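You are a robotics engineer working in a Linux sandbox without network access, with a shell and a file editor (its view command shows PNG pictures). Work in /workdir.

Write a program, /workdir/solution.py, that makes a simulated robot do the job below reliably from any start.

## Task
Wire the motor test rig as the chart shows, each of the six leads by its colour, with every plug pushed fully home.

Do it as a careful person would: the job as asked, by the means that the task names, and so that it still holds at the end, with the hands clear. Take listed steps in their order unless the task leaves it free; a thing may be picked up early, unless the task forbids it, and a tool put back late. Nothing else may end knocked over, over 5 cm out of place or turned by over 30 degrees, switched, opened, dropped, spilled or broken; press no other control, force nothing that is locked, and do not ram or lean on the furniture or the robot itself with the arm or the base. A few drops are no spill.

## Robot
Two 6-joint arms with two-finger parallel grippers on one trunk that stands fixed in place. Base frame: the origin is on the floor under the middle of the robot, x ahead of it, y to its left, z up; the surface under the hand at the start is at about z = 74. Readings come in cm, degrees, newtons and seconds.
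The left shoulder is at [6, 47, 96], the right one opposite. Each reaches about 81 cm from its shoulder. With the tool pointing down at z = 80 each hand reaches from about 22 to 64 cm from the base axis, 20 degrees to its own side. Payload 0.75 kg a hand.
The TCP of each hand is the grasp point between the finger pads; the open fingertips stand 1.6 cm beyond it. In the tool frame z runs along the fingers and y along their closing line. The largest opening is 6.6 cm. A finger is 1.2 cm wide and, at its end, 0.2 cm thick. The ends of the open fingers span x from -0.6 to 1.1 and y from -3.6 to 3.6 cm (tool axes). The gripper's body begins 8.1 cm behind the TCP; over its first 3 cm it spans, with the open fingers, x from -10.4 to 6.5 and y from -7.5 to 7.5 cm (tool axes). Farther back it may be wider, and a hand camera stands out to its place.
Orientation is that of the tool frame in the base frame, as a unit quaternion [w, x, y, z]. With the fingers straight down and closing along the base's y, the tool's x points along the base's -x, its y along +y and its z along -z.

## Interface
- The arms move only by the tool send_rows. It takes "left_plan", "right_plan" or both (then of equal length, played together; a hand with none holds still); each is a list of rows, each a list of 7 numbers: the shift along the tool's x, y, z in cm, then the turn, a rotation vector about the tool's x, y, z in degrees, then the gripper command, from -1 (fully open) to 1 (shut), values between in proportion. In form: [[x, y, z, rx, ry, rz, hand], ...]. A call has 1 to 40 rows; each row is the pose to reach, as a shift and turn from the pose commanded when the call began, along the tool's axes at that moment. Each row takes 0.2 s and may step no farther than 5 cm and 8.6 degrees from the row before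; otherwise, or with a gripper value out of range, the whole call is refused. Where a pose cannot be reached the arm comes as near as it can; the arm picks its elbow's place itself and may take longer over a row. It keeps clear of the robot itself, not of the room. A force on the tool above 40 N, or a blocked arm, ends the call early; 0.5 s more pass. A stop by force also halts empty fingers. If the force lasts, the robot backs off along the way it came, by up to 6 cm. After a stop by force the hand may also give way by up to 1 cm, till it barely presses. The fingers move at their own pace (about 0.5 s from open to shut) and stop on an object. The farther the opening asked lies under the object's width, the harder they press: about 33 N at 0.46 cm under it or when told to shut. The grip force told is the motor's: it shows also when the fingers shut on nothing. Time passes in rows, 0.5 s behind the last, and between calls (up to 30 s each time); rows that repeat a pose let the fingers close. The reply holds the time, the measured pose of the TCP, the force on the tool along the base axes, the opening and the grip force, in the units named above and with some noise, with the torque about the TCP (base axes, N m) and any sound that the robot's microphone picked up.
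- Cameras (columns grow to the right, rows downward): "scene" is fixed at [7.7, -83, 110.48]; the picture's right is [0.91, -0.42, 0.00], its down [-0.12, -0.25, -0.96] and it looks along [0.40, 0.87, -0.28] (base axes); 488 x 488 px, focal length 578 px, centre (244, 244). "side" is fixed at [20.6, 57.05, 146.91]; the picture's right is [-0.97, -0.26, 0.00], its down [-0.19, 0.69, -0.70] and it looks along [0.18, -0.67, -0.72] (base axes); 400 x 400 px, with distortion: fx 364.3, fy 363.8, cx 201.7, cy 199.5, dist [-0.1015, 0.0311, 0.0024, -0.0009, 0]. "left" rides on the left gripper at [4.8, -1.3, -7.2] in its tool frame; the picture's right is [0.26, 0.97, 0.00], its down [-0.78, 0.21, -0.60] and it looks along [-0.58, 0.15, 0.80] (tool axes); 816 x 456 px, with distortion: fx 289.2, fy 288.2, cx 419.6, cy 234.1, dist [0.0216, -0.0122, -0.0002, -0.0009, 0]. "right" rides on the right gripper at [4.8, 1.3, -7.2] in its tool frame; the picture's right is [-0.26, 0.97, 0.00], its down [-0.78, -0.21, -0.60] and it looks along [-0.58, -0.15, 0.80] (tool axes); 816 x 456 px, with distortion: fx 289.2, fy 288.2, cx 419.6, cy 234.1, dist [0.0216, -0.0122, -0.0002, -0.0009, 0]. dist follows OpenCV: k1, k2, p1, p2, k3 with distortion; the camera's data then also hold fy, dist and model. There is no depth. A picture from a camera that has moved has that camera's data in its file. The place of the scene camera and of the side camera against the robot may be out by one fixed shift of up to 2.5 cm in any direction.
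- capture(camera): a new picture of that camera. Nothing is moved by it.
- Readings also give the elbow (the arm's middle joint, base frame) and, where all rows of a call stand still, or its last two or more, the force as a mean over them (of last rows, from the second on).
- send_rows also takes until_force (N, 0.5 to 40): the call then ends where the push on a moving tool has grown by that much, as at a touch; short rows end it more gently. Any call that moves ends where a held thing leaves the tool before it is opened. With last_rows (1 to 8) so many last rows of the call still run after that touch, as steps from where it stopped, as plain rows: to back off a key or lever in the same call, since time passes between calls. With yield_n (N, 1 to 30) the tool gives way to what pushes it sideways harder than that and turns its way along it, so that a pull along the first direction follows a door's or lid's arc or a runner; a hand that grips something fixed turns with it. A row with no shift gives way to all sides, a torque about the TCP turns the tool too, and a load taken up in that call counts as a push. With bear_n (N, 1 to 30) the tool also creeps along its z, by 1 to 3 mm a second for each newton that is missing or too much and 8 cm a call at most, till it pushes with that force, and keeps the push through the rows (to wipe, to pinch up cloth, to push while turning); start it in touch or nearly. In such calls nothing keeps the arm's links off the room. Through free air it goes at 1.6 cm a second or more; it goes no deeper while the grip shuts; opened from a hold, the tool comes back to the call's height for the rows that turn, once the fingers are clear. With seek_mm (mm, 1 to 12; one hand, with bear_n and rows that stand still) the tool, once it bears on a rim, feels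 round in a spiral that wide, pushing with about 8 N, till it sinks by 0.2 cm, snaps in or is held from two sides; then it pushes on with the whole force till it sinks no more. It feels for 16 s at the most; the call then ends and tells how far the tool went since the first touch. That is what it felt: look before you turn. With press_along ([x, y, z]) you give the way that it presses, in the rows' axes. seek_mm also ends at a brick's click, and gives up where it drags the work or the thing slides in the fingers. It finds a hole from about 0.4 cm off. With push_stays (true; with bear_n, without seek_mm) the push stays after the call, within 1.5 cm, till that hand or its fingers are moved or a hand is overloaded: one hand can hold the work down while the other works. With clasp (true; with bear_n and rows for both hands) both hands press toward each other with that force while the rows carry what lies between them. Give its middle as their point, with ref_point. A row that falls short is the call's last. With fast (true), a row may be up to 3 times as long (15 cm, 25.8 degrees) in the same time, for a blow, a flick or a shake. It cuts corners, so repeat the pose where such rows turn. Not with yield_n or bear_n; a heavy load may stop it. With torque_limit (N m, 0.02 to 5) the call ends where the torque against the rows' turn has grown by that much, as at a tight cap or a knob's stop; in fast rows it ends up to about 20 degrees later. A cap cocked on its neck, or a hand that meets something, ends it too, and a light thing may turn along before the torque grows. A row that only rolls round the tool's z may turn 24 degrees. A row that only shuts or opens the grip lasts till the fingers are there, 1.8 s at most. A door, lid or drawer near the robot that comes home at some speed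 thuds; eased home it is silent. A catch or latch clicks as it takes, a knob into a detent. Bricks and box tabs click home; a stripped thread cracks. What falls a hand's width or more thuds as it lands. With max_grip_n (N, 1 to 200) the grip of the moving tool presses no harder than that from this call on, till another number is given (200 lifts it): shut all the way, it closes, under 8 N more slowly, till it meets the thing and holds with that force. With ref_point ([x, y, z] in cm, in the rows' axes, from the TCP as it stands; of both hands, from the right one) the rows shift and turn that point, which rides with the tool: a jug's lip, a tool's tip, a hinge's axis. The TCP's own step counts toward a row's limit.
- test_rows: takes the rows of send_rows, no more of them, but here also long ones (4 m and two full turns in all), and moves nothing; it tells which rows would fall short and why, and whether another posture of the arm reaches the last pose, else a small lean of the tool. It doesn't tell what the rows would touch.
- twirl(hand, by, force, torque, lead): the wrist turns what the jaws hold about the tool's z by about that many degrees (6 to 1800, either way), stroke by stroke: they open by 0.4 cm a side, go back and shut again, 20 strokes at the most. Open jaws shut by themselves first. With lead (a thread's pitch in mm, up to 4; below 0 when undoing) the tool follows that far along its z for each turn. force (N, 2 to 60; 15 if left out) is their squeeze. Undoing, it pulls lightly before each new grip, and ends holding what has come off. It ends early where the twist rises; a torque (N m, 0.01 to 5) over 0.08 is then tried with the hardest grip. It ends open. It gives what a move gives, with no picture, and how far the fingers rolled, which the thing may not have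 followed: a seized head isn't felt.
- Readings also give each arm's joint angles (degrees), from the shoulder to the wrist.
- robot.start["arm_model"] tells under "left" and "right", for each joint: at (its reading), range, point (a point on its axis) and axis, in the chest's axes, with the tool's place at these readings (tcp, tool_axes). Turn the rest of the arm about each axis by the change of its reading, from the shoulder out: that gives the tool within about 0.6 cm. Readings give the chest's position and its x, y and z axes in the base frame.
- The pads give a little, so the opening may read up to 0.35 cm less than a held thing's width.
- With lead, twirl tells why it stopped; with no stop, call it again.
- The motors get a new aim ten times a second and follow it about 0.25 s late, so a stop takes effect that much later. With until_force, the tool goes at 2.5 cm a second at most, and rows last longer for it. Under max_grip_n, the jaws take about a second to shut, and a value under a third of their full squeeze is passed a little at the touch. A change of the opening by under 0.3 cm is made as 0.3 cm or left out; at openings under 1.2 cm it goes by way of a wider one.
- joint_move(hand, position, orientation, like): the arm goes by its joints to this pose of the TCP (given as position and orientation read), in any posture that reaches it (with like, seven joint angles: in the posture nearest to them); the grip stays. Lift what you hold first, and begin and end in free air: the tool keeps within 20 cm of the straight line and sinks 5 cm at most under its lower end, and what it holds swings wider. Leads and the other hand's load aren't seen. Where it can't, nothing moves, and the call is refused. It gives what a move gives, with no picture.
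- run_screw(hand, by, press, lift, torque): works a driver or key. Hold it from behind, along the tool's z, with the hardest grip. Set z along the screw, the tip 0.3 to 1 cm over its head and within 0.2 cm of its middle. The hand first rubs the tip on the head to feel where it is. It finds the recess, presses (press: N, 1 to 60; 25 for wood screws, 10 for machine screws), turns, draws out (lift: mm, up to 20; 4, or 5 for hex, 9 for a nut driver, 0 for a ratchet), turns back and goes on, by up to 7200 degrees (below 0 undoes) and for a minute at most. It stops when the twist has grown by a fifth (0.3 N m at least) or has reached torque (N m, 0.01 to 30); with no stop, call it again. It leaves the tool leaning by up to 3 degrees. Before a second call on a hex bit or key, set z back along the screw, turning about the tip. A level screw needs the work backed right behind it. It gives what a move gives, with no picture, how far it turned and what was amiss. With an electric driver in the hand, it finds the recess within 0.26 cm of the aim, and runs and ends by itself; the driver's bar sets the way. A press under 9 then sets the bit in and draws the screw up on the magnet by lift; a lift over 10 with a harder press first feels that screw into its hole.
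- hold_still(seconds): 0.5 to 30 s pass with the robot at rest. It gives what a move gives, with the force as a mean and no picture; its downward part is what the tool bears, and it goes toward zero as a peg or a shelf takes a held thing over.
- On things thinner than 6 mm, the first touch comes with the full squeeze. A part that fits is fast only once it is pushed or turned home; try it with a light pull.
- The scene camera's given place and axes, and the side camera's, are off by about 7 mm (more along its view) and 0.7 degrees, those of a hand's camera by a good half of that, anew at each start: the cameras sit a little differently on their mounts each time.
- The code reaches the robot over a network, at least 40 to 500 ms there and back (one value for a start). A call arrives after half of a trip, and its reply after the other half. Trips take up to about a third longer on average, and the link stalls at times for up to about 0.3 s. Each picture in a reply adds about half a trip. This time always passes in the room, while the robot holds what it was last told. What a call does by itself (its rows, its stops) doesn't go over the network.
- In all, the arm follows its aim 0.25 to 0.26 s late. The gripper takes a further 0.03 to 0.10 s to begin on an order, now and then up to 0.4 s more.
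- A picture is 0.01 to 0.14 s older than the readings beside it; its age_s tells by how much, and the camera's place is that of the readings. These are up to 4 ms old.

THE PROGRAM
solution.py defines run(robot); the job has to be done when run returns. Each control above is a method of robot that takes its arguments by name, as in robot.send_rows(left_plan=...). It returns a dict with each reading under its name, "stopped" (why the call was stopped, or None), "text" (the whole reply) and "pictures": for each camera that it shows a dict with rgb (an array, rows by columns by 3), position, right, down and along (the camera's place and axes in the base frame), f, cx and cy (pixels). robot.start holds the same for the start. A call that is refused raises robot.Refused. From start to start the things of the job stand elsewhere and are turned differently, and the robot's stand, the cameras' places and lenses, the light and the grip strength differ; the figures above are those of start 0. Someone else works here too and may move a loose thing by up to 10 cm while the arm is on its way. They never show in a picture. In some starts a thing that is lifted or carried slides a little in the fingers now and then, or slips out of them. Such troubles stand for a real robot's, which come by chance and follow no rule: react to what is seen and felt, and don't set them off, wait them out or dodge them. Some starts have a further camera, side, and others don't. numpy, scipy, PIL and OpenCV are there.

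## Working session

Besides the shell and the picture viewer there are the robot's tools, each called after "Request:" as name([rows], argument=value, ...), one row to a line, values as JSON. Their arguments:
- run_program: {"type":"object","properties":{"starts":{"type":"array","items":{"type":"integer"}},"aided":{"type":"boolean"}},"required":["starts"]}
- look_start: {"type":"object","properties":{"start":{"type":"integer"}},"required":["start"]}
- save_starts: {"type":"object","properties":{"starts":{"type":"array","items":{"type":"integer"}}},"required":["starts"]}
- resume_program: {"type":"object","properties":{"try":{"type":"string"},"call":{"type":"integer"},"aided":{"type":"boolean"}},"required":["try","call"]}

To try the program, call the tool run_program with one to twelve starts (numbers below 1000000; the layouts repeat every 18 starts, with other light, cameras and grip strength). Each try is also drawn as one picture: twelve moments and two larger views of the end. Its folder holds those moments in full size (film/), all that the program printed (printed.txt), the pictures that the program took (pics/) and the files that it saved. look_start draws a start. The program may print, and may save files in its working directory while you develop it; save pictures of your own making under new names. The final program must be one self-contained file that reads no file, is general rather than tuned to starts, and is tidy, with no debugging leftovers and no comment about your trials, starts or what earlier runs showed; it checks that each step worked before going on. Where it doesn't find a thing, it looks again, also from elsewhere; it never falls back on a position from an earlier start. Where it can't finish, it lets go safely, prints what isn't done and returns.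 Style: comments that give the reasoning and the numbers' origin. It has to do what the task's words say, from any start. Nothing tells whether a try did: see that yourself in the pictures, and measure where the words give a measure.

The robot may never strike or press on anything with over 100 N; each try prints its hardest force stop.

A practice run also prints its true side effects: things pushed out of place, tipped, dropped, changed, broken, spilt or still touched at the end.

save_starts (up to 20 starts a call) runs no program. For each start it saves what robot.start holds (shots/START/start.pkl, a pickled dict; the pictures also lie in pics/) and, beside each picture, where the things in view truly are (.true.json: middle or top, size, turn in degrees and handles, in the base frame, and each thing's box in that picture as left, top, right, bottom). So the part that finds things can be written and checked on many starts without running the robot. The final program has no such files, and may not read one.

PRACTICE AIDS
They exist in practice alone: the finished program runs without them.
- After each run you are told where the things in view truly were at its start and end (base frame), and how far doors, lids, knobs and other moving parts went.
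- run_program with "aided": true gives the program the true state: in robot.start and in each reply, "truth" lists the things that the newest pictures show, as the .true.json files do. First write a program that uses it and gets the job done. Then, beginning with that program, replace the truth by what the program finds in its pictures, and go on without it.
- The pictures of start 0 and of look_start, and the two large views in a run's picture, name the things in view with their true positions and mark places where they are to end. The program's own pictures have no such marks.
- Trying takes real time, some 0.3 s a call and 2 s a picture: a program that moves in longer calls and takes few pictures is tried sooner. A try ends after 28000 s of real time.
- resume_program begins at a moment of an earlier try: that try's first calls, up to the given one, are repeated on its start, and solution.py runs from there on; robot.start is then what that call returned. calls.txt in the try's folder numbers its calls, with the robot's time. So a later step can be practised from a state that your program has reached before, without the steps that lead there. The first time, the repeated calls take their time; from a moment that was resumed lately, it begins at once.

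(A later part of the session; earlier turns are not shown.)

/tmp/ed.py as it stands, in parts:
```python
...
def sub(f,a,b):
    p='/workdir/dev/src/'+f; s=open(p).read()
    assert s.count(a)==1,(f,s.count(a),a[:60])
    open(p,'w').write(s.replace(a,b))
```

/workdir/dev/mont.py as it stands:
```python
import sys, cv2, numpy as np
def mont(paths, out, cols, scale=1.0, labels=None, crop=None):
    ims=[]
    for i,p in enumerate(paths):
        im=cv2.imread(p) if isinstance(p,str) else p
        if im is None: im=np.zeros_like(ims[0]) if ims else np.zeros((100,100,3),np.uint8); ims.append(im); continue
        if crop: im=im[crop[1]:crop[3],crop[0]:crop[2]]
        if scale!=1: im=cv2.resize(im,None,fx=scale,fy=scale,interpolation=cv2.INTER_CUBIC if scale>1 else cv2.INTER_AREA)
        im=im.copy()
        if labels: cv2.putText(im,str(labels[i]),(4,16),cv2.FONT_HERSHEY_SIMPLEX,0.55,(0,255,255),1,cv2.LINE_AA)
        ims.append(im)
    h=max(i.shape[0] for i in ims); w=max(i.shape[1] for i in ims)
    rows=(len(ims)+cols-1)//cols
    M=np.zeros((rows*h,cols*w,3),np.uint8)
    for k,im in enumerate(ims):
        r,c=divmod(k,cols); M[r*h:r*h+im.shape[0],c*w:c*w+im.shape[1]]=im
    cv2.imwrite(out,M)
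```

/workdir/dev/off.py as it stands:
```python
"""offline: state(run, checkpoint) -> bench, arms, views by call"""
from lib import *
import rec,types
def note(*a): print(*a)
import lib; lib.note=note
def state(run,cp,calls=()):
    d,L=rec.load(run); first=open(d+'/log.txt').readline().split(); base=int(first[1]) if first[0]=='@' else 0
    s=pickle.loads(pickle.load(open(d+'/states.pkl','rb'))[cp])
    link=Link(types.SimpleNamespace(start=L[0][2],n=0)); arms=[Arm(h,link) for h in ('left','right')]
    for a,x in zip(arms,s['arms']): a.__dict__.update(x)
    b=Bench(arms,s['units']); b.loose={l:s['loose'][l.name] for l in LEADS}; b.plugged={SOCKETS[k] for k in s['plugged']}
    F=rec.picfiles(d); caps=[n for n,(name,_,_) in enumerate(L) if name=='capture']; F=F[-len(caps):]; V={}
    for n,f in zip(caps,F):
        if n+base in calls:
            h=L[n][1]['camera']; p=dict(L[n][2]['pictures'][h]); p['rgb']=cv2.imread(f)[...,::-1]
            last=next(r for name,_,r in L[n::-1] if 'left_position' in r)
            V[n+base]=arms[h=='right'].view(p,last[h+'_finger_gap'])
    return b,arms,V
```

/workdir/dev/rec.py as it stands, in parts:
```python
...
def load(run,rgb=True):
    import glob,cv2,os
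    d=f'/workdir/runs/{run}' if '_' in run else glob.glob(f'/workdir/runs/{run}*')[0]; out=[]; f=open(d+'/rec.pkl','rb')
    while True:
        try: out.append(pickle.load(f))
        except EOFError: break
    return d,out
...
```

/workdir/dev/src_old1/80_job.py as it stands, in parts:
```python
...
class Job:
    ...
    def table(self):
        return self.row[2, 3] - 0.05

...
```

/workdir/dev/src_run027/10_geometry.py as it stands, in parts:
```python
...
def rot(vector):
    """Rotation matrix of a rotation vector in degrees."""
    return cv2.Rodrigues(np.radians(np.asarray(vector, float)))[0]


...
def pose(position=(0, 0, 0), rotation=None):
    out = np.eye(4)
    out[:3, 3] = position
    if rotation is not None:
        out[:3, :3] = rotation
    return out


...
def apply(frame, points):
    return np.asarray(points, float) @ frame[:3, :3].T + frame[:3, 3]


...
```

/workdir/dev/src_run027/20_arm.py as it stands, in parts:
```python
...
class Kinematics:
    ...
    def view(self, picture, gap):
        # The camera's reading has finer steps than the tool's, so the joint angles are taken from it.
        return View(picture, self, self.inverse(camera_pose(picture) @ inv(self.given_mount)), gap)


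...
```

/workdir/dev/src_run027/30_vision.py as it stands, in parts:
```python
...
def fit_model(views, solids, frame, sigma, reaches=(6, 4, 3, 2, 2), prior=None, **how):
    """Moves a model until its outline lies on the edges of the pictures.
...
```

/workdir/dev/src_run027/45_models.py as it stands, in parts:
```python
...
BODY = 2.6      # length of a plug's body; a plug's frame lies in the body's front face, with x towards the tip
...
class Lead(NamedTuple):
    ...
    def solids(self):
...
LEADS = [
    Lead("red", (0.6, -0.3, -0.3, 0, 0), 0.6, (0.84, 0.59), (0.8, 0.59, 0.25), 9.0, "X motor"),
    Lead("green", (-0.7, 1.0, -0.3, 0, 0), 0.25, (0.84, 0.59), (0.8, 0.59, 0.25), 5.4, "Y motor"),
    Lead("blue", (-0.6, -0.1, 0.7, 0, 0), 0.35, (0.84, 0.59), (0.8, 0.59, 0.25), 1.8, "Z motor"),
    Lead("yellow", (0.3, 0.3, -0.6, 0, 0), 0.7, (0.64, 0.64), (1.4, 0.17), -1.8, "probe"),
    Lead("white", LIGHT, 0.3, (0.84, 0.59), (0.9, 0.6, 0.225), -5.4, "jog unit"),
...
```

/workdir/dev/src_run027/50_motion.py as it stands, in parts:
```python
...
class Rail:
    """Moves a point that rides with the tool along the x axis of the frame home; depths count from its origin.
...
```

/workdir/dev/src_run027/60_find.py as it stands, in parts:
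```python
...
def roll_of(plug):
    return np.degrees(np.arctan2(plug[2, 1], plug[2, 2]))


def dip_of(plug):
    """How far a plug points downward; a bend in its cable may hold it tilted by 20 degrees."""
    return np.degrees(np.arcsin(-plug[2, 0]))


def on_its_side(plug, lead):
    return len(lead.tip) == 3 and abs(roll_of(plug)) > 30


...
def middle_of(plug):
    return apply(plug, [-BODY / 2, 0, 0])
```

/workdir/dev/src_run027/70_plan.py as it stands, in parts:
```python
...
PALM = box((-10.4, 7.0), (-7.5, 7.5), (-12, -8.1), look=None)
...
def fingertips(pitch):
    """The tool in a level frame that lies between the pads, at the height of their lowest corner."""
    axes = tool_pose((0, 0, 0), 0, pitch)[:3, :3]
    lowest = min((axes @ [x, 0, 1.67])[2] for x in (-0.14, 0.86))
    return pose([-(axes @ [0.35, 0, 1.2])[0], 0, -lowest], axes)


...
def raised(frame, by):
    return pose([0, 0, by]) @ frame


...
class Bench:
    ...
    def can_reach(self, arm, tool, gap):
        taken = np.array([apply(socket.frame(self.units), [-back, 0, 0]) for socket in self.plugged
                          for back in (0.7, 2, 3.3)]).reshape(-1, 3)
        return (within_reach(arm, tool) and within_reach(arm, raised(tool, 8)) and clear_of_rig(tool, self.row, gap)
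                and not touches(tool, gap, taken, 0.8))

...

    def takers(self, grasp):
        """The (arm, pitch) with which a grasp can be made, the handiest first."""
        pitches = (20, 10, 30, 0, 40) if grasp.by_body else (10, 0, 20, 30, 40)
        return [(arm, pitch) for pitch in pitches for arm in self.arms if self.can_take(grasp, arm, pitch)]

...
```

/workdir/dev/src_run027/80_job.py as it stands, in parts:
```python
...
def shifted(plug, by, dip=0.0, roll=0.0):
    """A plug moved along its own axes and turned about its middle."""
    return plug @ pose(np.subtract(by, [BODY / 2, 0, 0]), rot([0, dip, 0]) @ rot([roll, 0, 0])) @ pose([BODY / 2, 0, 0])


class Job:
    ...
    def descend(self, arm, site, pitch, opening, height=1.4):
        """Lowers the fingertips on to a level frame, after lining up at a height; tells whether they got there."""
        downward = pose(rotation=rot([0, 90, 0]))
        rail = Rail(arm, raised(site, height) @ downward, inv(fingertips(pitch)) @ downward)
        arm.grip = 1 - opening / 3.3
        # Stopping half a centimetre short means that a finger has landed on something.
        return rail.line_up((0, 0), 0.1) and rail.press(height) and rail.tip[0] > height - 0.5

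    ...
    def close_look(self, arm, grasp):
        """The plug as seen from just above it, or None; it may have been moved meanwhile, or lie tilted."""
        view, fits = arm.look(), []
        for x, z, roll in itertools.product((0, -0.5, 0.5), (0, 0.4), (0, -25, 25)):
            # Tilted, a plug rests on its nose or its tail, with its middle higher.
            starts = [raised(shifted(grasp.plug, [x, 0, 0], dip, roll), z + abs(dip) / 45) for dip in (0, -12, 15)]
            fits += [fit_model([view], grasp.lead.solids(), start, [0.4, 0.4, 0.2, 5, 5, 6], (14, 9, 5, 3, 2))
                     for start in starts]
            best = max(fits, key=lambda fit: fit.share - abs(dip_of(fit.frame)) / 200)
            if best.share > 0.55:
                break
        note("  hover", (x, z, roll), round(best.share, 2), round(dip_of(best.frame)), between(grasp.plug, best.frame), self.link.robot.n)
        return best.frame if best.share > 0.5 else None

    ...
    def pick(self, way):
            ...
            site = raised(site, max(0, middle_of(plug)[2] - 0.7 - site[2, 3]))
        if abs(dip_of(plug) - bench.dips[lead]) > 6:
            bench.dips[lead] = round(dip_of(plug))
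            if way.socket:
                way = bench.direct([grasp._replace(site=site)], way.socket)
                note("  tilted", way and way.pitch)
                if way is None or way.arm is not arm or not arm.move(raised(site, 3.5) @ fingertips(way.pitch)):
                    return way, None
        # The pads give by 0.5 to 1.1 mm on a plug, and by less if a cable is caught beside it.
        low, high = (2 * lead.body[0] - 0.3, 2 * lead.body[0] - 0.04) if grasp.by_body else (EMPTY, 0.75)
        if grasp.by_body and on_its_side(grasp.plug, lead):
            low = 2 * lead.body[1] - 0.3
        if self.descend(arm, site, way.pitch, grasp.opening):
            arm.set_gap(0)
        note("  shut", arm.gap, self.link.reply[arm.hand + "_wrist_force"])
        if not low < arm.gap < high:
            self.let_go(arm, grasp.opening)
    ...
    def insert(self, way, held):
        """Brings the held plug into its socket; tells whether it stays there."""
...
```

```bash
cd /workdir/dev; cat > /tmp/e4.py <<'E'
import sys; sys.path.insert(0,'/tmp')
from ed import sub
J='80_job.py'
sub(J,'''        for x, z, roll in itertools.product((0, -0.5, 0.5), (0, 0.4), (0, -25, 25)):
            # Tilted, a plug rests on its nose or its tail, with its middle higher.
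            starts = [raised(shifted(grasp.plug, [x, 0, 0], dip, roll), z + abs(dip) / 45) for dip in (0, -12, 15)]
            fits += [fit_model([view], grasp.lead.solids(), start, [0.4, 0.4, 0.2, 5, 5, 6], (14, 9, 5, 3, 2))
                     for start in starts]
            best = max(fits, key=lambda fit: fit.share - abs(dip_of(fit.frame)) / 200)
            if best.share > 0.55:
                break
        note("  hover", (x, z, roll), round(best.share, 2)''','''        for x, z in itertools.product((0, -0.5, 0.5), (0, 0.4)):
            # Tilted or rolled, a plug rests on an end or an edge, with its middle higher.
            starts = [raised(shifted(grasp.plug, [x, 0, 0], dip, roll), z + abs(dip) / 45 + abs(roll) / 120)
                      for dip in (0, -12, 15) for roll in (0, -28, 28)]
            fits += [fit_model([view], grasp.lead.solids(), start, [0.4, 0.4, 0.2, 5, 5, 6], (14, 9, 5, 3, 2))
                     for start in starts]
            best = max(fits, key=lambda fit: fit.share - (abs(dip_of(fit.frame)) + abs(roll_of(fit.frame))) / 200)
            if best.share > 0.55:
                break
        note("  hover", (x, z, round(roll_of(best.frame))), round(best.share, 2)''')
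sub(J,'''        """Lowers the fingertips on to a level frame, after lining up at a height; tells whether they got there."""
        downward = pose(rotation=rot([0, 90, 0]))
        rail = Rail(arm, raised(site, height) @ downward, inv(fingertips(pitch)) @ downward)
''','''        """Lowers the fingertips on to a site, after lining up at a height above it; tells whether they got there."""
        downward = pose(rotation=rot([0, 90, 0]))
        rail = Rail(arm, site @ pose([0, 0, height]) @ downward, inv(fingertips(pitch)) @ downward)
''')
sub(J,'''        # The pads give by 0.5 to 1.1 mm on a plug''','''        if grasp.by_body and not grasp.skims and abs(roll_of(plug)) > 10 and not on_its_side(plug, lead):
            site = bench.rolled(way, site, plug)
            note("  rolled", round(roll_of(plug)), round(roll_of(site)), site[2, 3] - middle_of(plug)[2])
        # The pads give by 0.5 to 1.1 mm on a plug''')
sub('70_plan.py','''    def takers(self, grasp):''','''    def rolled(self, way, site, plug):
        """The site rolled with a plug as far as there is room; level jaws would lock on the body's diagonal."""
        for roll in roll_of(plug) * np.array([0.9, 0.75, 0.6, 0.45]):
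            axis = raised(site, middle_of(plug)[2] - site[2, 3]) @ pose(rotation=rot([roll, 0, 0]))
            # The lower fingertip may go down as far as the table.
            room = axis[2, 3] - self.table - (way.grasp.opening / 2 + 0.2) * abs(axis[2, 1])
            leaning = axis @ pose([0, 0, -min(0.4, room / axis[2, 2])])
            tool = leaning @ fingertips(way.pitch)
            if self.can_reach(way.arm, tool, way.grasp.opening) and apply(tool, PALM.points)[:, 2].min() > self.table:
                return leaning
        return site

    def takers(self, grasp):''')
sub('60_find.py','abs(roll_of(plug)) > 30','abs(roll_of(plug)) > 50')
E
python /tmp/e4.py; export OMP_NUM_THREADS=1; cat > hv2.py <<'E'
"""close_look with the present code on recorded hover pictures"""
from off import *
import lib,glob,sys,functools,time
rec.load=functools.lru_cache(2)(rec.load)
R=pickle.load(open('cache/ro1.pkl','rb')); out=[]
for run in sys.argv[1:]:
    S=pickle.load(open(f'/workdir/runs/{run}/states.pkl','rb')); T=open(f'/workdir/runs/{run}/log.txt').read().split('\n'); line=''
    for r in R:
        if r[0]!=run: continue
        cp,call=r[1],int(r[7]); k=next(k for k,l in enumerate(T) if l.startswith(f'@ {cp} ')); ref=next(l for l in T[k:] if 'refind' in l)
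        import re
        v=[float(x) for x in re.findall(r'-?\d+\.?\d*(?:e-?\d+)?',ref)][1:]; b,arms,V=state(run,cp,[call]); view=V[call]
        P=[pose(v[i:i+3],rot([0,0,v[i+3]])@rot([v[i+4],0,0]))@pose([BODY/2,0,0]) for i in range(0,len(v),5)]
        plug=min(P,key=lambda p:norm(middle_of(p)[:2]-apply(view.tool,[0.35,0,1.2])[:2])); lead=next(l for l in LEADS if l.name==r[2])
        job=Job.__new__(Job); job.link=arms[0].link; got=[]; lib.note=lambda *a:got.append(a); t=time.time()
        f=job.close_look(types.SimpleNamespace(look=lambda:view),types.SimpleNamespace(plug=plug,lead=lead))
        if abs(got[0][1][2])>6 or r[5]>1.7 or got[0][2]<r[3]-0.05: line+=f' {cp}{r[2][:3]}:{r[3]}>{got[0][2]} r{got[0][1][2]} g{r[5]}'
    print(run,line,round(time.time()-t,2))
E
python hv2.py 027_start122 027_start147 027_start116 026_start111 026_start132 026_start150 024_start114 024_start96 021_start78 021_start75 027_start129
```

```text
027_start122  185red:0.95>0.95 r-18 g1.83 199red:0.98>0.98 r-22 g1.87 228red:0.64>0.98 r-39 g1.95 239red:0.6>0.69 r-15 g1.91 433red:0.67>0.67 r-12 g1.91 470red:0.71>0.99 r-38 g1.91 485red:0.97>0.98 r-39 g1.95 496red:0.97>0.97 r-37 g1.91 530red:0.99>0.99 r-36 g1.91 543red:0.66>0.97 r-37 g1.91 667red:0.97>0.98 r-37 g1.87 694red:0.79>0.78 r-34 g1.91 706red:0.51>0.49 r0 g1.83 717red:0.99>0.99 r-35 g1.13 844red:0.66>0.98 r-43 g1.91 855red:0.55>0.97 r-43 g1.91 867red:0.65>0.98 r-43 g1.91 901red:0.6>0.96 r-35 g1.91 914red:0.69>0.98 r-38 g1.91 957red:0.71>0.99 r-39 g1.91 989red:0.99>0.99 r-35 g1.95 1002red:0.7>0.98 r-36 g1.91 1041red:0.64>0.65 r15 g1.91 1054red:0.65>0.97 r-43 g1.91 1094red:0.58>0.96 r-42 g1.91 1136red:0.96>0.96 r-14 g1.6 0.08
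027_start147  258bla:0.71>0.71 r-9 g1.18 0.08
027_start116  0.08
026_start111  165red:0.99>0.98 r-1 g3.08 174red:0.98>0.98 r0 g3.06 213red:0.98>0.97 r0 g3.08 224red:0.96>0.96 r0 g3.06 371bla:0.83>0.81 r-6 g2.26 0.08
026_start132  308gre:0.98>0.98 r0 g3.0 355whi:0.91>0.91 r12 g1.58 0.08
026_start150  0.08
024_start114  382whi:0.5>0.44 r-10 g1.6 0.08
024_start96  0.08
021_start78  0.08
021_start75  0.08
027_start129  230whi:0.63>0.63 r54 g1.6 371gre:0.99>0.99 r-15 g1.61 0.07
```

```bash
cd /workdir/dev; export OMP_NUM_THREADS=1; cat > hv3.py <<'E'
"""close_look variants on all recorded hover pictures: dumps all fits"""
from off import *
import lib,glob,sys,functools,time,re
rec.load=functools.lru_cache(2)(rec.load)
R=pickle.load(open('cache/ro1.pkl','rb')); out=[]
for run in sorted({r[0] for r in R if r[0][:3] in('024','026','027')}):
    T=open(f'/workdir/runs/{run}/log.txt').read().split('\n')
    for r in R:
        if r[0]!=run: continue
        cp,call=r[1],int(r[7]); k=next(k for k,l in enumerate(T) if l.startswith(f'@ {cp} ')); ref=next(l for l in T[k:] if 'refind' in l)
        v=[float(x) for x in re.findall(r'-?\d+\.?\d*(?:e-?\d+)?',ref)][1:]; b,arms,V=state(run,cp,[call]); view=V[call]
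        P=[pose(v[i:i+3],rot([0,0,v[i+3]])@rot([v[i+4],0,0]))@pose([BODY/2,0,0]) for i in range(0,len(v),5)]
        plug=min(P,key=lambda p:norm(middle_of(p)[:2]-apply(view.tool,[0.35,0,1.2])[:2])); lead=next(l for l in LEADS if l.name==r[2])
        G=[]
        for x,z in itertools.product((0,-0.5,0.5),(0,0.4)):
            starts=[raised(shifted(plug,[x,0,0],dip,roll),z+abs(dip)/45+abs(roll)/120) for dip in (0,-12,15) for roll in (0,-28,28)]
            G.append([tuple(fit_model([view],lead.solids(),s,[0.4,0.4,0.2,5,5,6],(14,9,5,3,2))) for s in starts])
        out.append((r,plug,G))
pickle.dump(out,open('cache/hv3.pkl','wb'))
E
python hv3.py; cat > hv4.py <<'E'
from lib import *
D=pickle.load(open('cache/hv3.pkl','rb')); print(len(D))
def pick(G,stop):
    fits=[]
    for g in G:
        fits+=g; best=max(fits,key=lambda f:f[1]-(abs(dip_of(f[0]))+abs(roll_of(f[0])))/200)
        if best[1]>stop: break
    return best
for r,plug,G in D:
    a,b=pick(G,0.55),pick(G,0.75)
    if a is not b or abs(roll_of(a[0]))>10 and '122' not in r[0]: print(r[0],r[1],r[2],'g',r[5],'|',round(a[1],2),round(roll_of(a[0])),round(dip_of(a[0])),'>',round(b[1],2),round(roll_of(b[0])),round(dip_of(b[0])),middle_of(b[0])-middle_of(a[0]))
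E
python hv4.py
```

```text
514
024_start114 382 white g 1.6 | 0.44 -10 -7 > 0.44 -10 -7 [0. 0. 0.]
026_start132 341 white g 1.58 | 0.69 0 0 > 0.71 0 0 [ 0.02 -0.   -0.03]
026_start132 355 white g 1.58 | 0.91 12 5 > 0.91 12 5 [0. 0. 0.]
027_start122 433 red g 1.91 | 0.67 -12 -1 > 0.69 16 0 [-0.1   0.14  0.44]
027_start122 1041 red g 1.91 | 0.65 15 1 > 0.66 12 3 [-0.03  0.07  0.08]
027_start125 268 black g 1.19 | 0.68 6 1 > 0.75 9 1 [-0.05 -0.01  0.06]
027_start129 230 white g 1.6 | 0.63 54 1 > 0.66 53 0 [ 0.06  0.04 -0.12]
027_start129 371 green g 1.61 | 0.99 -15 3 > 0.99 -15 3 [0. 0. 0.]
```

```bash
cd /workdir/dev; export OMP_NUM_THREADS=1; python - <<'E'
import sys; sys.path.insert(0,'/tmp')
from ed import sub
sub('80_job.py','for roll in (0, -28, 28)]','for roll in (0, -22, 22, -45, 45)]')
E
python hv2.py 027_start122 027_start147 027_start116 026_start132 026_start150 024_start114 024_start96 021_start78 021_start75 027_start129 026_start109 026_start110 026_start162 027_start125; python lg.py 027_start129 | grep -E "^@(2[0-9][0-9]|37)" | cut -c1-250; python mk.py 027_start122:228 027_start122:485
```

```text
027_start122  185red:0.95>0.97 r-21 g1.83 199red:0.98>0.98 r-22 g1.87 228red:0.64>0.99 r-42 g1.95 239red:0.6>0.98 r-40 g1.91 433red:0.67>0.98 r-40 g1.91 470red:0.71>0.99 r-37 g1.91 485red:0.97>0.97 r-39 g1.95 496red:0.97>0.97 r-37 g1.91 530red:0.99>0.99 r-36 g1.91 543red:0.66>0.97 r-37 g1.91 667red:0.97>0.99 r-38 g1.87 694red:0.79>0.78 r-33 g1.91 706red:0.51>0.66 r-25 g1.83 717red:0.99>0.99 r-35 g1.13 844red:0.66>0.97 r-42 g1.91 855red:0.55>0.96 r-43 g1.91 867red:0.65>0.98 r-43 g1.91 901red:0.6>0.98 r-37 g1.91 914red:0.69>0.98 r-37 g1.91 957red:0.71>0.99 r-38 g1.91 989red:0.99>0.99 r-35 g1.95 1002red:0.7>0.98 r-35 g1.91 1041red:0.64>0.98 r-40 g1.91 1054red:0.65>0.98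 r-45 g1.91 1094red:0.58>0.96 r-44 g1.91 1136red:0.96>0.96 r-14 g1.6 0.18
027_start147  258bla:0.71>0.67 r-12 g1.18 0.15
027_start116  0.17
026_start132  308gre:0.98>0.98 r0 g3.0 355whi:0.91>0.91 r12 g1.58 0.19
026_start150  0.18
024_start114  382whi:0.5>0.44 r-10 g1.6 0.18
024_start96  0.14
021_start78  0.14
021_start75  0.15
027_start129  371gre:0.99>0.99 r-15 g1.61 0.19
026_start109  0.16
026_start110  0.17
026_start162  0.19
027_start125  0.19
@217 white1(41,-23 6°) | R10 b3.6 o1.7 STAGE [ 42.01 -26.92] 29 | h0.8.. d0.34 g0.42
@230 white1(42,-25 44° r54) | R10 covered STAGE [ 45.02 -27.9 ] 21 | h0.63... g1.6
@246 white1(45,-26 32°) | driver R30 skew24 o3.5 | h0.93.. g1.61 i0.7 a0.68 s0.71 A.... 8:0.24 14:0.44 W i0.64 a0.66 s0.72 A.... 8:0.38 14:0.9*
@284 black3(37,-30 38°)(40,-44 7°) | supply R10 b2.0 o2.3 | h0.88.. g1.19 i0.68 a0.57 s0.97 A.. 8:0.48 14:0.95*
@371 green1(43,-9 -78°) | driver R30 skew24 o3.5 covered | h0.99..... g1.61 i0.94 a0.95 s0.84 A.... 8:0.51 14:0.99*
```

Request:
resume_program(try="027_start122", call=228)

```text
start 122: the program ran to its end; ended at 1194 s after 430 calls; force stops 0; side effects: none; picture: runs/028_start122/film.png
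truly, at the start (base frame, cm): red lead middle [26.7, 5.4, 74.3]; red plug middle [38.0, 9.4, 74.6], turned -82.0 degrees; red plug middle [38.5, 3.8, 74.6], turned -83.0 degrees; green lead middle [32.8, 23.3, 74.3]; green plug middle [44.0, 19.2, 74.6], turned -123.0 degrees; green plug middle [41.0, 14.6, 74.6], turned -123.0 degrees; blue lead middle [31.8, 0.9, 74.3]; blue plug middle [43.6, -0.2, 74.6], turned -105.0 degrees; blue plug middle [42.4, -4.9, 74.6], turned -109.0 degrees; yellow lead middle [32.1, -25.5, 74.3]; yellow plug middle [43.2, -20.4, 74.6], turned -78.0 degrees; yellow plug middle [44.3, -26.0, 74.6], turned -79.0 degrees; white lead middle [27.1, -30.1, 74.4]; white plug middle [37.7, -25.0, 74.6], turned -80.0 degrees; white plug middle [39.3, -30.5, 74.6], turned -77.0 degrees; black lead middle [29.5, -38.5, 74.3]
truly, at the end (base frame, cm): red lead middle [40.0, 6.4, 75.7]; red plug middle [50.1, 15.5, 78.0], turned -90.0 degrees; red plug middle [50.1, -1.0, 78.0], turned -91.0 degrees; green lead middle [40.9, 9.5, 76.6]; green plug middle [50.0, 23.4, 78.0], turned -86.0 degrees; green plug middle [50.1, -4.6, 78.0], turned -92.0 degrees; blue lead middle [39.7, 2.1, 75.8]; blue plug middle [50.1, 7.5, 78.0], turned -90.0 degrees; blue plug middle [50.1, -8.2, 78.0], turned -90.0 degrees; yellow lead middle [39.1, -19.3, 75.9]; yellow plug middle [50.4, -11.8, 78.0], turned -90.0 degrees; yellow plug middle [50.4, -27.0, 78.0], turned -90.0 degrees; white lead middle [39.6, -25.4, 76.0]; white plug middle [50.1, -15.4, 78.0], turned -90.0 degrees; white plug middle [50.1, -35.5, 78.0], turned -91.0 degrees; black lead middle [40.8, -32.2, 76.3]
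```

```bash
cd /workdir/dev; ls; ls src; python lg.py 028_start122 | head -150
```

```text
__pycache__
an1.py
an2.py
an3.py
base.py
bl1.py
cache
cal0.pkl
cal1.py
cal2.py
cal9.pkl
cl.py
cr1.py
data.py
devtail.py
ex1.py
ex2.py
fe1.py
fe2.py
fe3.py
fing0.py
fing1.py
fing2.py
fing3.py
fitarm.py
fric1.py
hack_half.py
hack_restate.py
hv1.py
hv2.py
hv3.py
hv4.py
ih1.py
ih2.py
ins0.py
ins1.py
ins2.py
ins3.py
jg1.py
jg2.py
kin0.py
kp0.py
la1.py
lg.py
lib.py
ly1.py
ly2.py
mk.py
mont.py
nw1.py
ob0.py
ob1.py
odd.py
off.py
om0.py
pairs0.pkl
pairs9.pkl
pf0.py
pf1.py
pf2.py
pf3.py
pl1.py
pl2.py
pl3.py
pl4.py
plug0.py
plug1.py
plug2.py
pv.py
rec.py
rg0.py
rig0.py
rig1.py
rig2.py
ro1.py
sfm.py
sh1.py
shapefit.py
src
src_old1
src_old2
src_old3
src_old4
src_run020
src_run021
src_run024
src_run026
src_run027
st1.py
st2.py
sv0.py
sv1.py
sv2.py
t1.py
tl1.py
00_head.py
10_geometry.py
20_arm.py
30_vision.py
40_hand.py
45_models.py
50_motion.py
55_survey.py
60_find.py
70_plan.py
80_job.py
@228
@228 red1(44,4 -64°) | driver L17 | h0.99 tilted 30 rolled -42 0 -0.7167465574847398. g1.91 FAILED pick
@239 red1(44,4 -64°) | driver L30 b2.0 | h0.98 rolled -40 0 -0.7039720811657162.. g1.91 FAILED pick
@250 red1(44,3 -64°) | L20 b1.0  STAGE [40.47 0.28] -36 | h0.98 rolled -41 0 -0.706827977534715. g1.91 FAILED pick
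@260 red1(44,3 -64°) | TUG L20 b8.6 skew7 o1.6 covered |.. d0.93 g1.68 FAILED pick
@281 red1(44,3 -70°) | L20 b3.6 o1.7 STAGE [43.47 0.29] -31 | h0.99. g0.59
@294 red1(42,1 -75°) | driver L30 | h0.98 rolled -42 0 -0.7232645131550015.. g1.91 FAILED pick
@305 red1(42,1 -77°) | driver L40 b2.0 | h0.93 rolled -42 0 -0.7394374249281555... g1.91 FAILED pick
@317 red1(42,1 -72°) | L20 b1.0  STAGE [36.  -5.74] -60 | h0.98 rolled -44 0 -0.7397609746079041.. d0.25 g1.95 FAILED pick
@332 white3(39,-30 7°) | jog unit R15 | h0.97... g1.6 i0.79 a0.77 s0.73 A..... 8:0.43 14:0.84*
@363 white2(37,-20 50°) | driver R15 | h0.93.. g1.6 i0.8 a0.8 s0.81 A. 8:0.51 14:0.97*
@385 black1(41,-41 0°)(41,-35 1°) | driver R30 skew-12 o2.6 | h0.87.. g1.21 i0.65 a0.6 s0.86 A.. 8:0.53 14:0.99*
@406 black1(41,-41 -48°) | supply R20 o2.3 | h0.94.. g1.21 i0.78 a0.68 s0.95 A.. 8:0.69 14:1.03*
@427 green1(44,19 -33°)(40,15 -33°) | Y motor L20 | h0.99.... g1.6 i0.97 a0.91 s0.84 A.... 8:0.41 14:0.87*
@453 green1(41,14 -33°) | L10 b4.6 o1.3 covered STAGE [37.5 -6.73] -70 | h0.85... g0.23
@472 M green1(37,-6 -74°) | driver R35 skew12 o3.0 | RESTATE [-0.09 -0.24  0.42  0.36  0.24  0.02]  axes: [[1.0, 0.0, 0.0], [0.0, 1.0, 0.0], [0.0, 0.0, 1.0]] h0.98..... g1.6 i0.9 a0.93 s0.85 A.. 8:0.57 14:0.97*
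@499 red1(42,1 -78° r36) | TUG L10 b8.6 skew13 o1.6 covered |..... g0.2
@523 red2(40,7 -72°) | driver L30 | h0.98 rolled -34 -15 -0.38615361684422567.. g1.83 FAILED pick
@536 red1(40,7 -70°) | driver L30 b2.0 | h0.97 rolled -36 -16 -0.3841172116229643.. g1.6 i0.95 a0.96 s0.86 A.... 8:0.25 14:0.86*
@560 s0.8 blas:0.64/0.02 s0.76 whij:0.89/-0.02 s0.81 yelp:0.96/-0.0 s0.6 blad:0.78/-0.01 s0.68 whid:0.92/0.01 s0.72 yeld:0.99/-0.02 s0.85 blud:0.95/-0.14 s0.85 gred:0.96/-0.06 s0.91 redd:0.97/-0.01 s0.72 bluZ:0.15/-0.02 s0.76 bluZ:0.18/-0.08 s0.7 redX:0.96/0.04 s0.69 greY:0.93/-0.04 s0.79 blud:0.99/-0.09.. reseat blue driver 1.6 14:0.73
@598 blue5(46,12 23°) | Z motor L30 | h0.99.. g1.6 i0.92 a0.93 s0.83 A..... 8:0.52 14:0.94*
@631 s0.78 blas:0.67/0.02 s0.75 whij:0.88/-0.03 s0.78 yelp:0.96/-0.01 s0.52 blad:0.42/0.07 s0.68 whid:0.93/0.01 s0.71 yeld:0.99/-0.02 s0.88 blud:0.96/-0.04 s0.86 gred:0.96/-0.05 s0.9 redd:0.97/-0.04 s0.7 bluZ:0.96/0.04 s0.71 redX:0.94/0.03 s0.68 greY:0.92/-0.05 OPEN [] t 1193.7 call 658 real 1169 cpu 54 
```

```bash
cd /workdir/dev/src; cat 00_head.py 10_geometry.py 20_arm.py 30_vision.py
```

```text
"""Wires the motor test rig."""
import contextlib
import copy
import functools
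import itertools
from collections import Counter
from typing import NamedTuple

import cv2
import numpy as np
from numpy.linalg import inv, norm
from scipy.ndimage import gaussian_filter1d, map_coordinates
from scipy.spatial import ConvexHull
from scipy.spatial.transform import Rotation

TABLE = 74.0

# How an outline shows in a picture: weights of the step in red, green and blue towards the inside,
# of a step of any colour, and of a thin light line.
EDGE = (0, 0, 0, 1, 0)
LINE = (0, 0, 0, 0, 1)
LIGHT = (1 / 3, 1 / 3, 1 / 3, 0, 0)
DARK = (-1 / 3, -1 / 3, -1 / 3, 0, 0)
# ------------------------------------------------------------------ geometry
# Poses are 4 x 4 matrices, lengths are in cm, and angles in degrees unless marked otherwise.

def rot(vector):
    """Rotation matrix of a rotation vector in degrees."""
    return cv2.Rodrigues(np.radians(np.asarray(vector, float)))[0]


def rotvec(matrix):
    return Rotation.from_matrix(matrix).as_rotvec(degrees=True)


def pose(position=(0, 0, 0), rotation=None):
    out = np.eye(4)
    out[:3, 3] = position
    if rotation is not None:
        out[:3, :3] = rotation
    return out


def flat_pose(position, heading):
    return pose(position, rot([0, 0, heading]))


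def apply(frame, points):
    return np.asarray(points, float) @ frame[:3, :3].T + frame[:3, 3]


def nudged(frame, twist):
    """The frame after a shift and a turn, both given in its own axes."""
    return frame @ pose(twist[:3], rot(twist[3:]))


def between(start, end):
    """The shift and turn that lead from one frame to the other, in the axes of the first."""
    step = inv(start) @ end
    return np.r_[step[:3, 3], rotvec(step[:3, :3])]


def heading_of(frame):
    return np.degrees(np.arctan2(frame[1, 0], frame[0, 0]))


def wrapped(angle):
    return (angle + 180) % 360 - 180


def unit(vectors):
    return vectors / (norm(vectors, axis=-1, keepdims=True) + 1e-12)
# ------------------------------------------------------------------ one arm's kinematics

class Kinematics:
    """One arm's chain, taken from the arm model, and what is known of the errors in its readings.

    The true joint angles are the read ones plus constant offsets, and the camera sits on the true
    tool at the pose mount. Both start from the given values and are calibrated from pictures.
    """

    def __init__(self, hand, start):
        self.hand, self.side = hand, 1 if hand == "left" else -1
        model = start["arm_model"][hand]
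        used = [k for k, (low, high) in enumerate(model["range"]) if high > low]
        self.limits = np.array(model["range"], float)[used]
        points = np.array(model["point"], float)[used]
        self.shoulder = points[1] + np.round(start["chest position"], 1)
        self.upper, self.fore = norm(points[2] - points[1]), norm(points[4] - points[2])
        self.wrist = norm(np.array(model["tcp"]) - points[4])
        bend = np.degrees(np.arccos(unit(points[2] - points[1]) @ unit(points[4] - points[2])))
        self.crook = model["at"][used[2]] - bend  # the elbow's reading when the arm is straight
        self.offsets = np.zeros(6)
        self.given_mount = inv(read_pose(start, hand)) @ camera_pose(start["pictures"][hand])
        self.mount = self.seen_mount = self.given_mount

    def forward(self, joints):
        waist, shoulder, elbow, roll, pitch, spin = joints
        upper = rot([0, 0, -self.side * waist]) @ rot([0, shoulder + self.crook, 0])
        fore = upper @ rot([0, elbow - self.crook, 0])
        tool = fore @ rot([0, 0, -self.side * roll]) @ rot([0, pitch, 0]) @ rot([0, 0, -self.side * spin])
        return pose(self.shoulder + self.upper * upper[:, 2] + self.fore * fore[:, 2] + self.wrist * tool[:, 2], tool)

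    def inverse(self, tool):
        """The joint angles for a tool pose, with the elbow up and the wrist bent down."""
        to_wrist = tool[:3, 3] - self.wrist * tool[:3, 2] - self.shoulder
        waist = np.degrees(np.arctan2(to_wrist[1], to_wrist[0]))
        cosine = (to_wrist @ to_wrist - self.upper ** 2 - self.fore ** 2) / (2 * self.upper * self.fore)
        bend = np.arccos(np.clip(cosine, -1, 1))
        lean = np.arctan2(norm(to_wrist[:2]), to_wrist[2]) - np.arctan2(self.fore * np.sin(bend),
                                                                      self.upper + self.fore * np.cos(bend))
        rest = (rot([0, 0, waist]) @ rot([0, np.degrees(lean + bend), 0])).T @ tool[:3, :3]
        roll, spin = np.degrees([np.arctan2(rest[1, 2], rest[0, 2]), np.arctan2(rest[2, 1], -rest[2, 0])])
        return np.array([-self.side * waist, np.degrees(lean) - self.crook, np.degrees(bend) + self.crook,
                         -self.side * roll, np.degrees(np.arccos(np.clip(rest[2, 2], -1, 1))), -self.side * spin])

    def slack(self, tool):
        """How far the wrist stays short of the straight arm's length at this pose."""
        return self.upper + self.fore - norm(tool[:3, 3] - self.wrist * tool[:3, 2] - self.shoulder)

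    def view(self, picture, gap):
        # The camera's reading has finer steps than the tool's, so the joint angles are taken from it.
        return View(picture, self, self.inverse(camera_pose(picture) @ inv(self.given_mount)), gap)


def read_pose(reply, hand):
    w, x, y, z = reply[hand + "_orientation"]
    return pose(reply[hand + "_position"], Rotation.from_quat([x, y, z, w]).as_matrix())


def camera_pose(picture):
    axes = np.array([picture["right"], picture["down"], picture["along"]], float).T
    return pose(picture["position"], Rotation.from_matrix(axes).as_matrix())
# ------------------------------------------------------------------ fitting solid models to pictures

class Solid:
    """A convex part: the hull of some points, grown by a radius.

    look says how its outline shows: EDGE as any change of colour, LINE as a thin light line, a colour
    direction as a step up along it towards the inside, and None if the part merely hides others.
    """

    def __init__(self, points, radius=0.0, look=EDGE, weight=1.0):
        self.points, self.radius, self.look, self.weight = np.array(points, float), radius, look, weight
        self.planes = None
        if np.linalg.matrix_rank(self.points - self.points[0], tol=1e-6) == 3:
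            self.planes = np.unique(ConvexHull(self.points).equations.round(6), axis=0) - [0, 0, 0, radius]

    def outline(self, eye, step):
        """Points of the silhouette as seen from eye, with their outward normals."""
        rays = self.points - eye
        ahead = unit(unit(rays).mean(0))
        side = unit(np.cross(ahead, [0.31, 0.53, 0.79]))
        flat = rays @ np.c_[side, np.cross(ahead, side)] / np.maximum(rays @ ahead, 1e-3)[:, None]
        order = cv2.convexHull((flat * 1e3).astype(np.float32), returnPoints=False)[:, 0]
        a, b = self.points[order], self.points[np.roll(order, -1)]
        normals = unit(np.cross(b - eye, a - eye))
        length = np.degrees(norm(np.cross(unit(a - eye), unit(b - eye)), axis=1))
        count = np.ceil(length / step - 0.25).astype(int).clip(0)
        which = np.repeat(np.arange(len(a)), count)
        share = (np.arange(len(which)) - np.repeat(np.cumsum(count) - count, count) + 0.5) / count[which]
        return a[which] + share[:, None] * (b - a)[which] + self.radius * normals[which], normals[which]

    def holds(self, points, margin=0.0):
        return (points @ self.planes[:, :3].T + self.planes[:, 3] < margin).all(1)

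    def hides(self, eye, points, margin=0.0):
        """Which of the points lie behind or inside this part, grown by the margin."""
        if self.planes is None:
            return np.zeros(len(points), bool)
        outside = self.planes[:, :3] @ eye + self.planes[:, 3] - margin
        rate = (points - eye) @ self.planes[:, :3].T
        cross = -outside / np.where(np.abs(rate) < 1e-9, 1e-9, rate)
        enter = np.where(rate < 0, cross, 0).max(1)
        return (enter < np.where(rate >= 0, cross, np.inf).min(1)) & (enter < 1)


def box(x, y, z, radius=0.0, **how):
    """A box with rounded edges, from its extent along each axis."""
    spans = [{low + radius, high - radius} if high > low else {low} for low, high in (x, y, z)]
    return Solid(list(itertools.product(*spans)), radius, **how)


def rod(axis, spans, centre=(0, 0, 0), **how):
    """A cylinder, cone or disc along an axis, from (place along it, radius) pairs."""
    angle = np.linspace(0, 2 * np.pi, 16, endpoint=False)
    rings = [np.c_[np.full(16, at), radius * np.cos(angle), radius * np.sin(angle)] for at, radius in spans]
    return Solid(np.roll(np.vstack(rings), axis, axis=1) + centre, **how)


class View:
    """A hand camera's picture, freed of distortion, with the joint angles and opening that go with it."""

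    def __init__(self, picture, arm, joints, gap):
        self.arm, self.joints, self.gap = arm, joints, gap
        self.spots, self.matches = None, {}
        self.focal = np.array([picture["f"], picture.get("fy", picture["f"])], float)
        self.centre = np.array([picture["cx"], picture["cy"]], float)
        self.rgb = np.ascontiguousarray(picture["rgb"][..., :3])
        self.size = self.rgb.shape[1::-1]
        lens = np.array([[self.focal[0], 0, self.centre[0]], [0, self.focal[1], self.centre[1]], [0, 0, 1]])
        maps = cv2.initUndistortRectifyMap(lens, np.array(picture.get("dist", np.zeros(5)), float), None, lens,
                                           self.size, cv2.CV_32FC1)
        self.rgb = cv2.remap(self.rgb, *maps, cv2.INTER_CUBIC, borderMode=cv2.BORDER_REPLICATE)
        self.refresh()

    def refresh(self):
        """Works out the camera's pose under the arm's present calibration."""
        self.tool = self.arm.forward(self.joints + self.arm.offsets)
        self.camera = self.tool @ self.arm.mount

    def from_tool(self):
        """The same picture with the tool's frame taken for the room's, in which a held thing stands still."""
        twin = copy.copy(self)
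        twin.tool, twin.camera = np.eye(4), self.arm.mount
        return twin

    def pixels(self, local):
        return local[:, :2] / np.maximum(local[:, 2:], 1e-3) * self.focal + self.centre

    def project(self, points):
        return self.pixels(apply(inv(self.camera), points))

    def rays(self, pixels):
        return np.c_[(pixels - self.centre) / self.focal, np.ones(len(pixels))] @ self.camera[:3, :3].T

    def on_level(self, pixels, height):
        rays = self.rays(pixels)
        return self.camera[:3, 3] + rays * (height - self.camera[2, 3]) / np.minimum(rays[:, 2:], -1e-3)

    def colours(self, pixels):
        grid = (pixels if pixels.ndim == 3 else pixels[None]).astype(np.float32)
        out = cv2.remap(self.rgb, grid, None, cv2.INTER_LINEAR, borderMode=cv2.BORDER_REPLICATE)
        return out.reshape(*pixels.shape[:-1], 3).astype(np.float32)

    def inside(self, pixels, border=4):
        return ((pixels > border) & (pixels < np.array(self.size) - 1 - border)).all(-1)

    def shows(self, points, margin=0.15):
        """Which points of the room are in the picture and not behind the fingers."""
        seen = self.inside(self.project(points))
        local, eye = apply(inv(self.tool), points), self.arm.mount[:3, 3]
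        for side in (1, -1):
            mirror, shift = np.array([1, side, 1]), np.array([0, self.gap / 2, 0])
            for part in FINGER:
                seen &= ~part.hides(eye * mirror - shift, local * mirror - shift, margin)
        return seen


def edge_offsets(view, pixels, normals, looks, reach):
    """For each outline point, how many pixels outward the picture has its edge, and that edge's contrast."""
    steps = np.arange(-reach - 1.5, reach + 1.6, 0.5)
    line = pixels[:, None] + steps[:, None] * normals[:, None]
    along = normals[:, None, ::-1] * [1, -1]
    profile = sum(view.colours(line + k * along) for k in (-1, 0, 1)) / 3
    profile = gaussian_filter1d(profile, 1.0 + reach / 8, axis=1)
    slope = profile[:, :-4] - profile[:, 4:]
    grey = profile.mean(2)
    response = np.einsum("nsc,nc->ns", slope, looks[:, :3])
    response += looks[:, 3:4] * norm(slope, axis=2) / np.sqrt(3)
    response += looks[:, 4:5] * (2 * grey[:, 2:-2] - grey[:, :-4] - grey[:, 4:]) * 2
    before, here, after, steps = response[:, :-2], response[:, 1:-1], response[:, 2:], steps[3:-3]
    # Of the peaks, a near and fairly strong one beats a far and somewhat stronger one.
    merit = np.where((here >= before) & (here > after), np.sqrt(here.clip(0)), 0) * np.exp(-0.7 * (steps / reach) ** 2)
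    best = np.arange(len(pixels)), merit.argmax(1)
    bend = np.minimum(before[best] + after[best] - 2 * here[best], -1e-6)
    return steps[best[1]] + 0.25 * (before[best] - after[best]) / bend, np.where(merit[best] > 0, here[best], 0)


def visible_outline(view, solids, frame, step=0.6, fingers=True):
    """The outline points of a model that the view can see: points and normals in the model's frame, and their parts."""
    eye = apply(inv(frame), view.camera[:3, 3])
    shown = [k for k, solid in enumerate(solids) if solid.look is not None]
    pieces = [solids[k].outline(eye, step) for k in shown]
    points, normals = (np.vstack([piece[k] for piece in pieces]) for k in (0, 1))
    owner = np.repeat(shown, [len(piece[0]) for piece in pieces])
    # Tested a little outside the outline and in front of it, so that the surface a part sits on does not hide it.
    probe = points + 0.05 * normals + 0.12 * unit(eye - points)
    keep = view.shows(apply(frame, points), 0.05) if fingers else view.inside(view.project(apply(frame, points)))
    for k, solid in enumerate(solids):
        # Against a part of its own colour, an outline does not show even if it lies in front.
        alike = np.array([other.look == solid.look != EDGE for other in solids])[owner, None]
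        keep &= (owner == k) | ~solid.hides(eye, np.where(alike, 2 * probe - eye, probe))
    return points[keep], normals[keep], owner[keep]


def edge_rows(view, solids, frame, reach, **how):
    """Compares a model's outline with a picture.

    Gives for each outline point how its pixel moves with a nudge of the model, how far off the
    picture's edge is, how much it should count and which part it belongs to.
    """
    points, normals, owner = visible_outline(view, solids, frame, **how)
    if not len(points):
        return np.zeros((0, 6)), np.zeros(0), np.zeros(0), owner
    to_camera = inv(view.camera) @ frame
    local, across = apply(to_camera, points), normals @ to_camera[:2, :3].T
    looks = np.array([solid.look or (0,) * 5 for solid in solids], float)[owner]
    offset, contrast = edge_offsets(view, view.pixels(local), unit(across), looks, reach)
    scale = view.focal[0] / (local[:, 2] * norm(across, axis=1))
    motion = scale[:, None] * np.c_[normals, np.radians(np.cross(points, normals))]
    # Steps of under 4 grey levels are grain; from 15 on an edge counts in full.
    weight = ((contrast - 4) / 11).clip(0, 1) * np.array([solid.weight for solid in solids])[owner]
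    return motion, offset, weight, owner


class Fit(NamedTuple):
    frame: np.ndarray
    share: float  # the share of the visible outline that lies on an edge of the picture
    count: int    # the number of visible outline points


def fit_model(views, solids, frame, sigma, reaches=(6, 4, 3, 2, 2), prior=None, **how):
    """Moves a model until its outline lies on the edges of the pictures.

    solids is a list of parts, or a function that gives one for a view. sigma says how far the pose may
    stray from the prior along and about each of its own axes.
    """
    prior = frame if prior is None else prior
    stiffness = np.diag(1 / np.square(sigma))
    for reach in reaches:
        rows = [edge_rows(view, solids(view) if callable(solids) else solids, frame, reach, **how) for view in views]
        motion, offset, weight = (np.concatenate([row[k] for row in rows]) for k in range(3))
        step, back, left = np.zeros(6), between(frame, prior), offset
        for _ in range(4):
            # Neighbouring points share their errors, so each is trusted to no better than a pixel.
            robust = weight / (1 + (left / (0.3 * reach)) ** 2) ** 2 / max(1, 0.3 * reach) ** 2
            normal = motion.T @ (robust[:, None] * motion) + stiffness
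            step = np.linalg.solve(normal, motion.T @ (robust * offset) + stiffness @ back)
            left = offset - motion @ step
        frame = nudged(frame, step)
    share = float(np.sum((weight > 0.15) * np.exp(-0.5 * left ** 2)) / max(len(left), 1))
    return Fit(frame, share, len(left))
```

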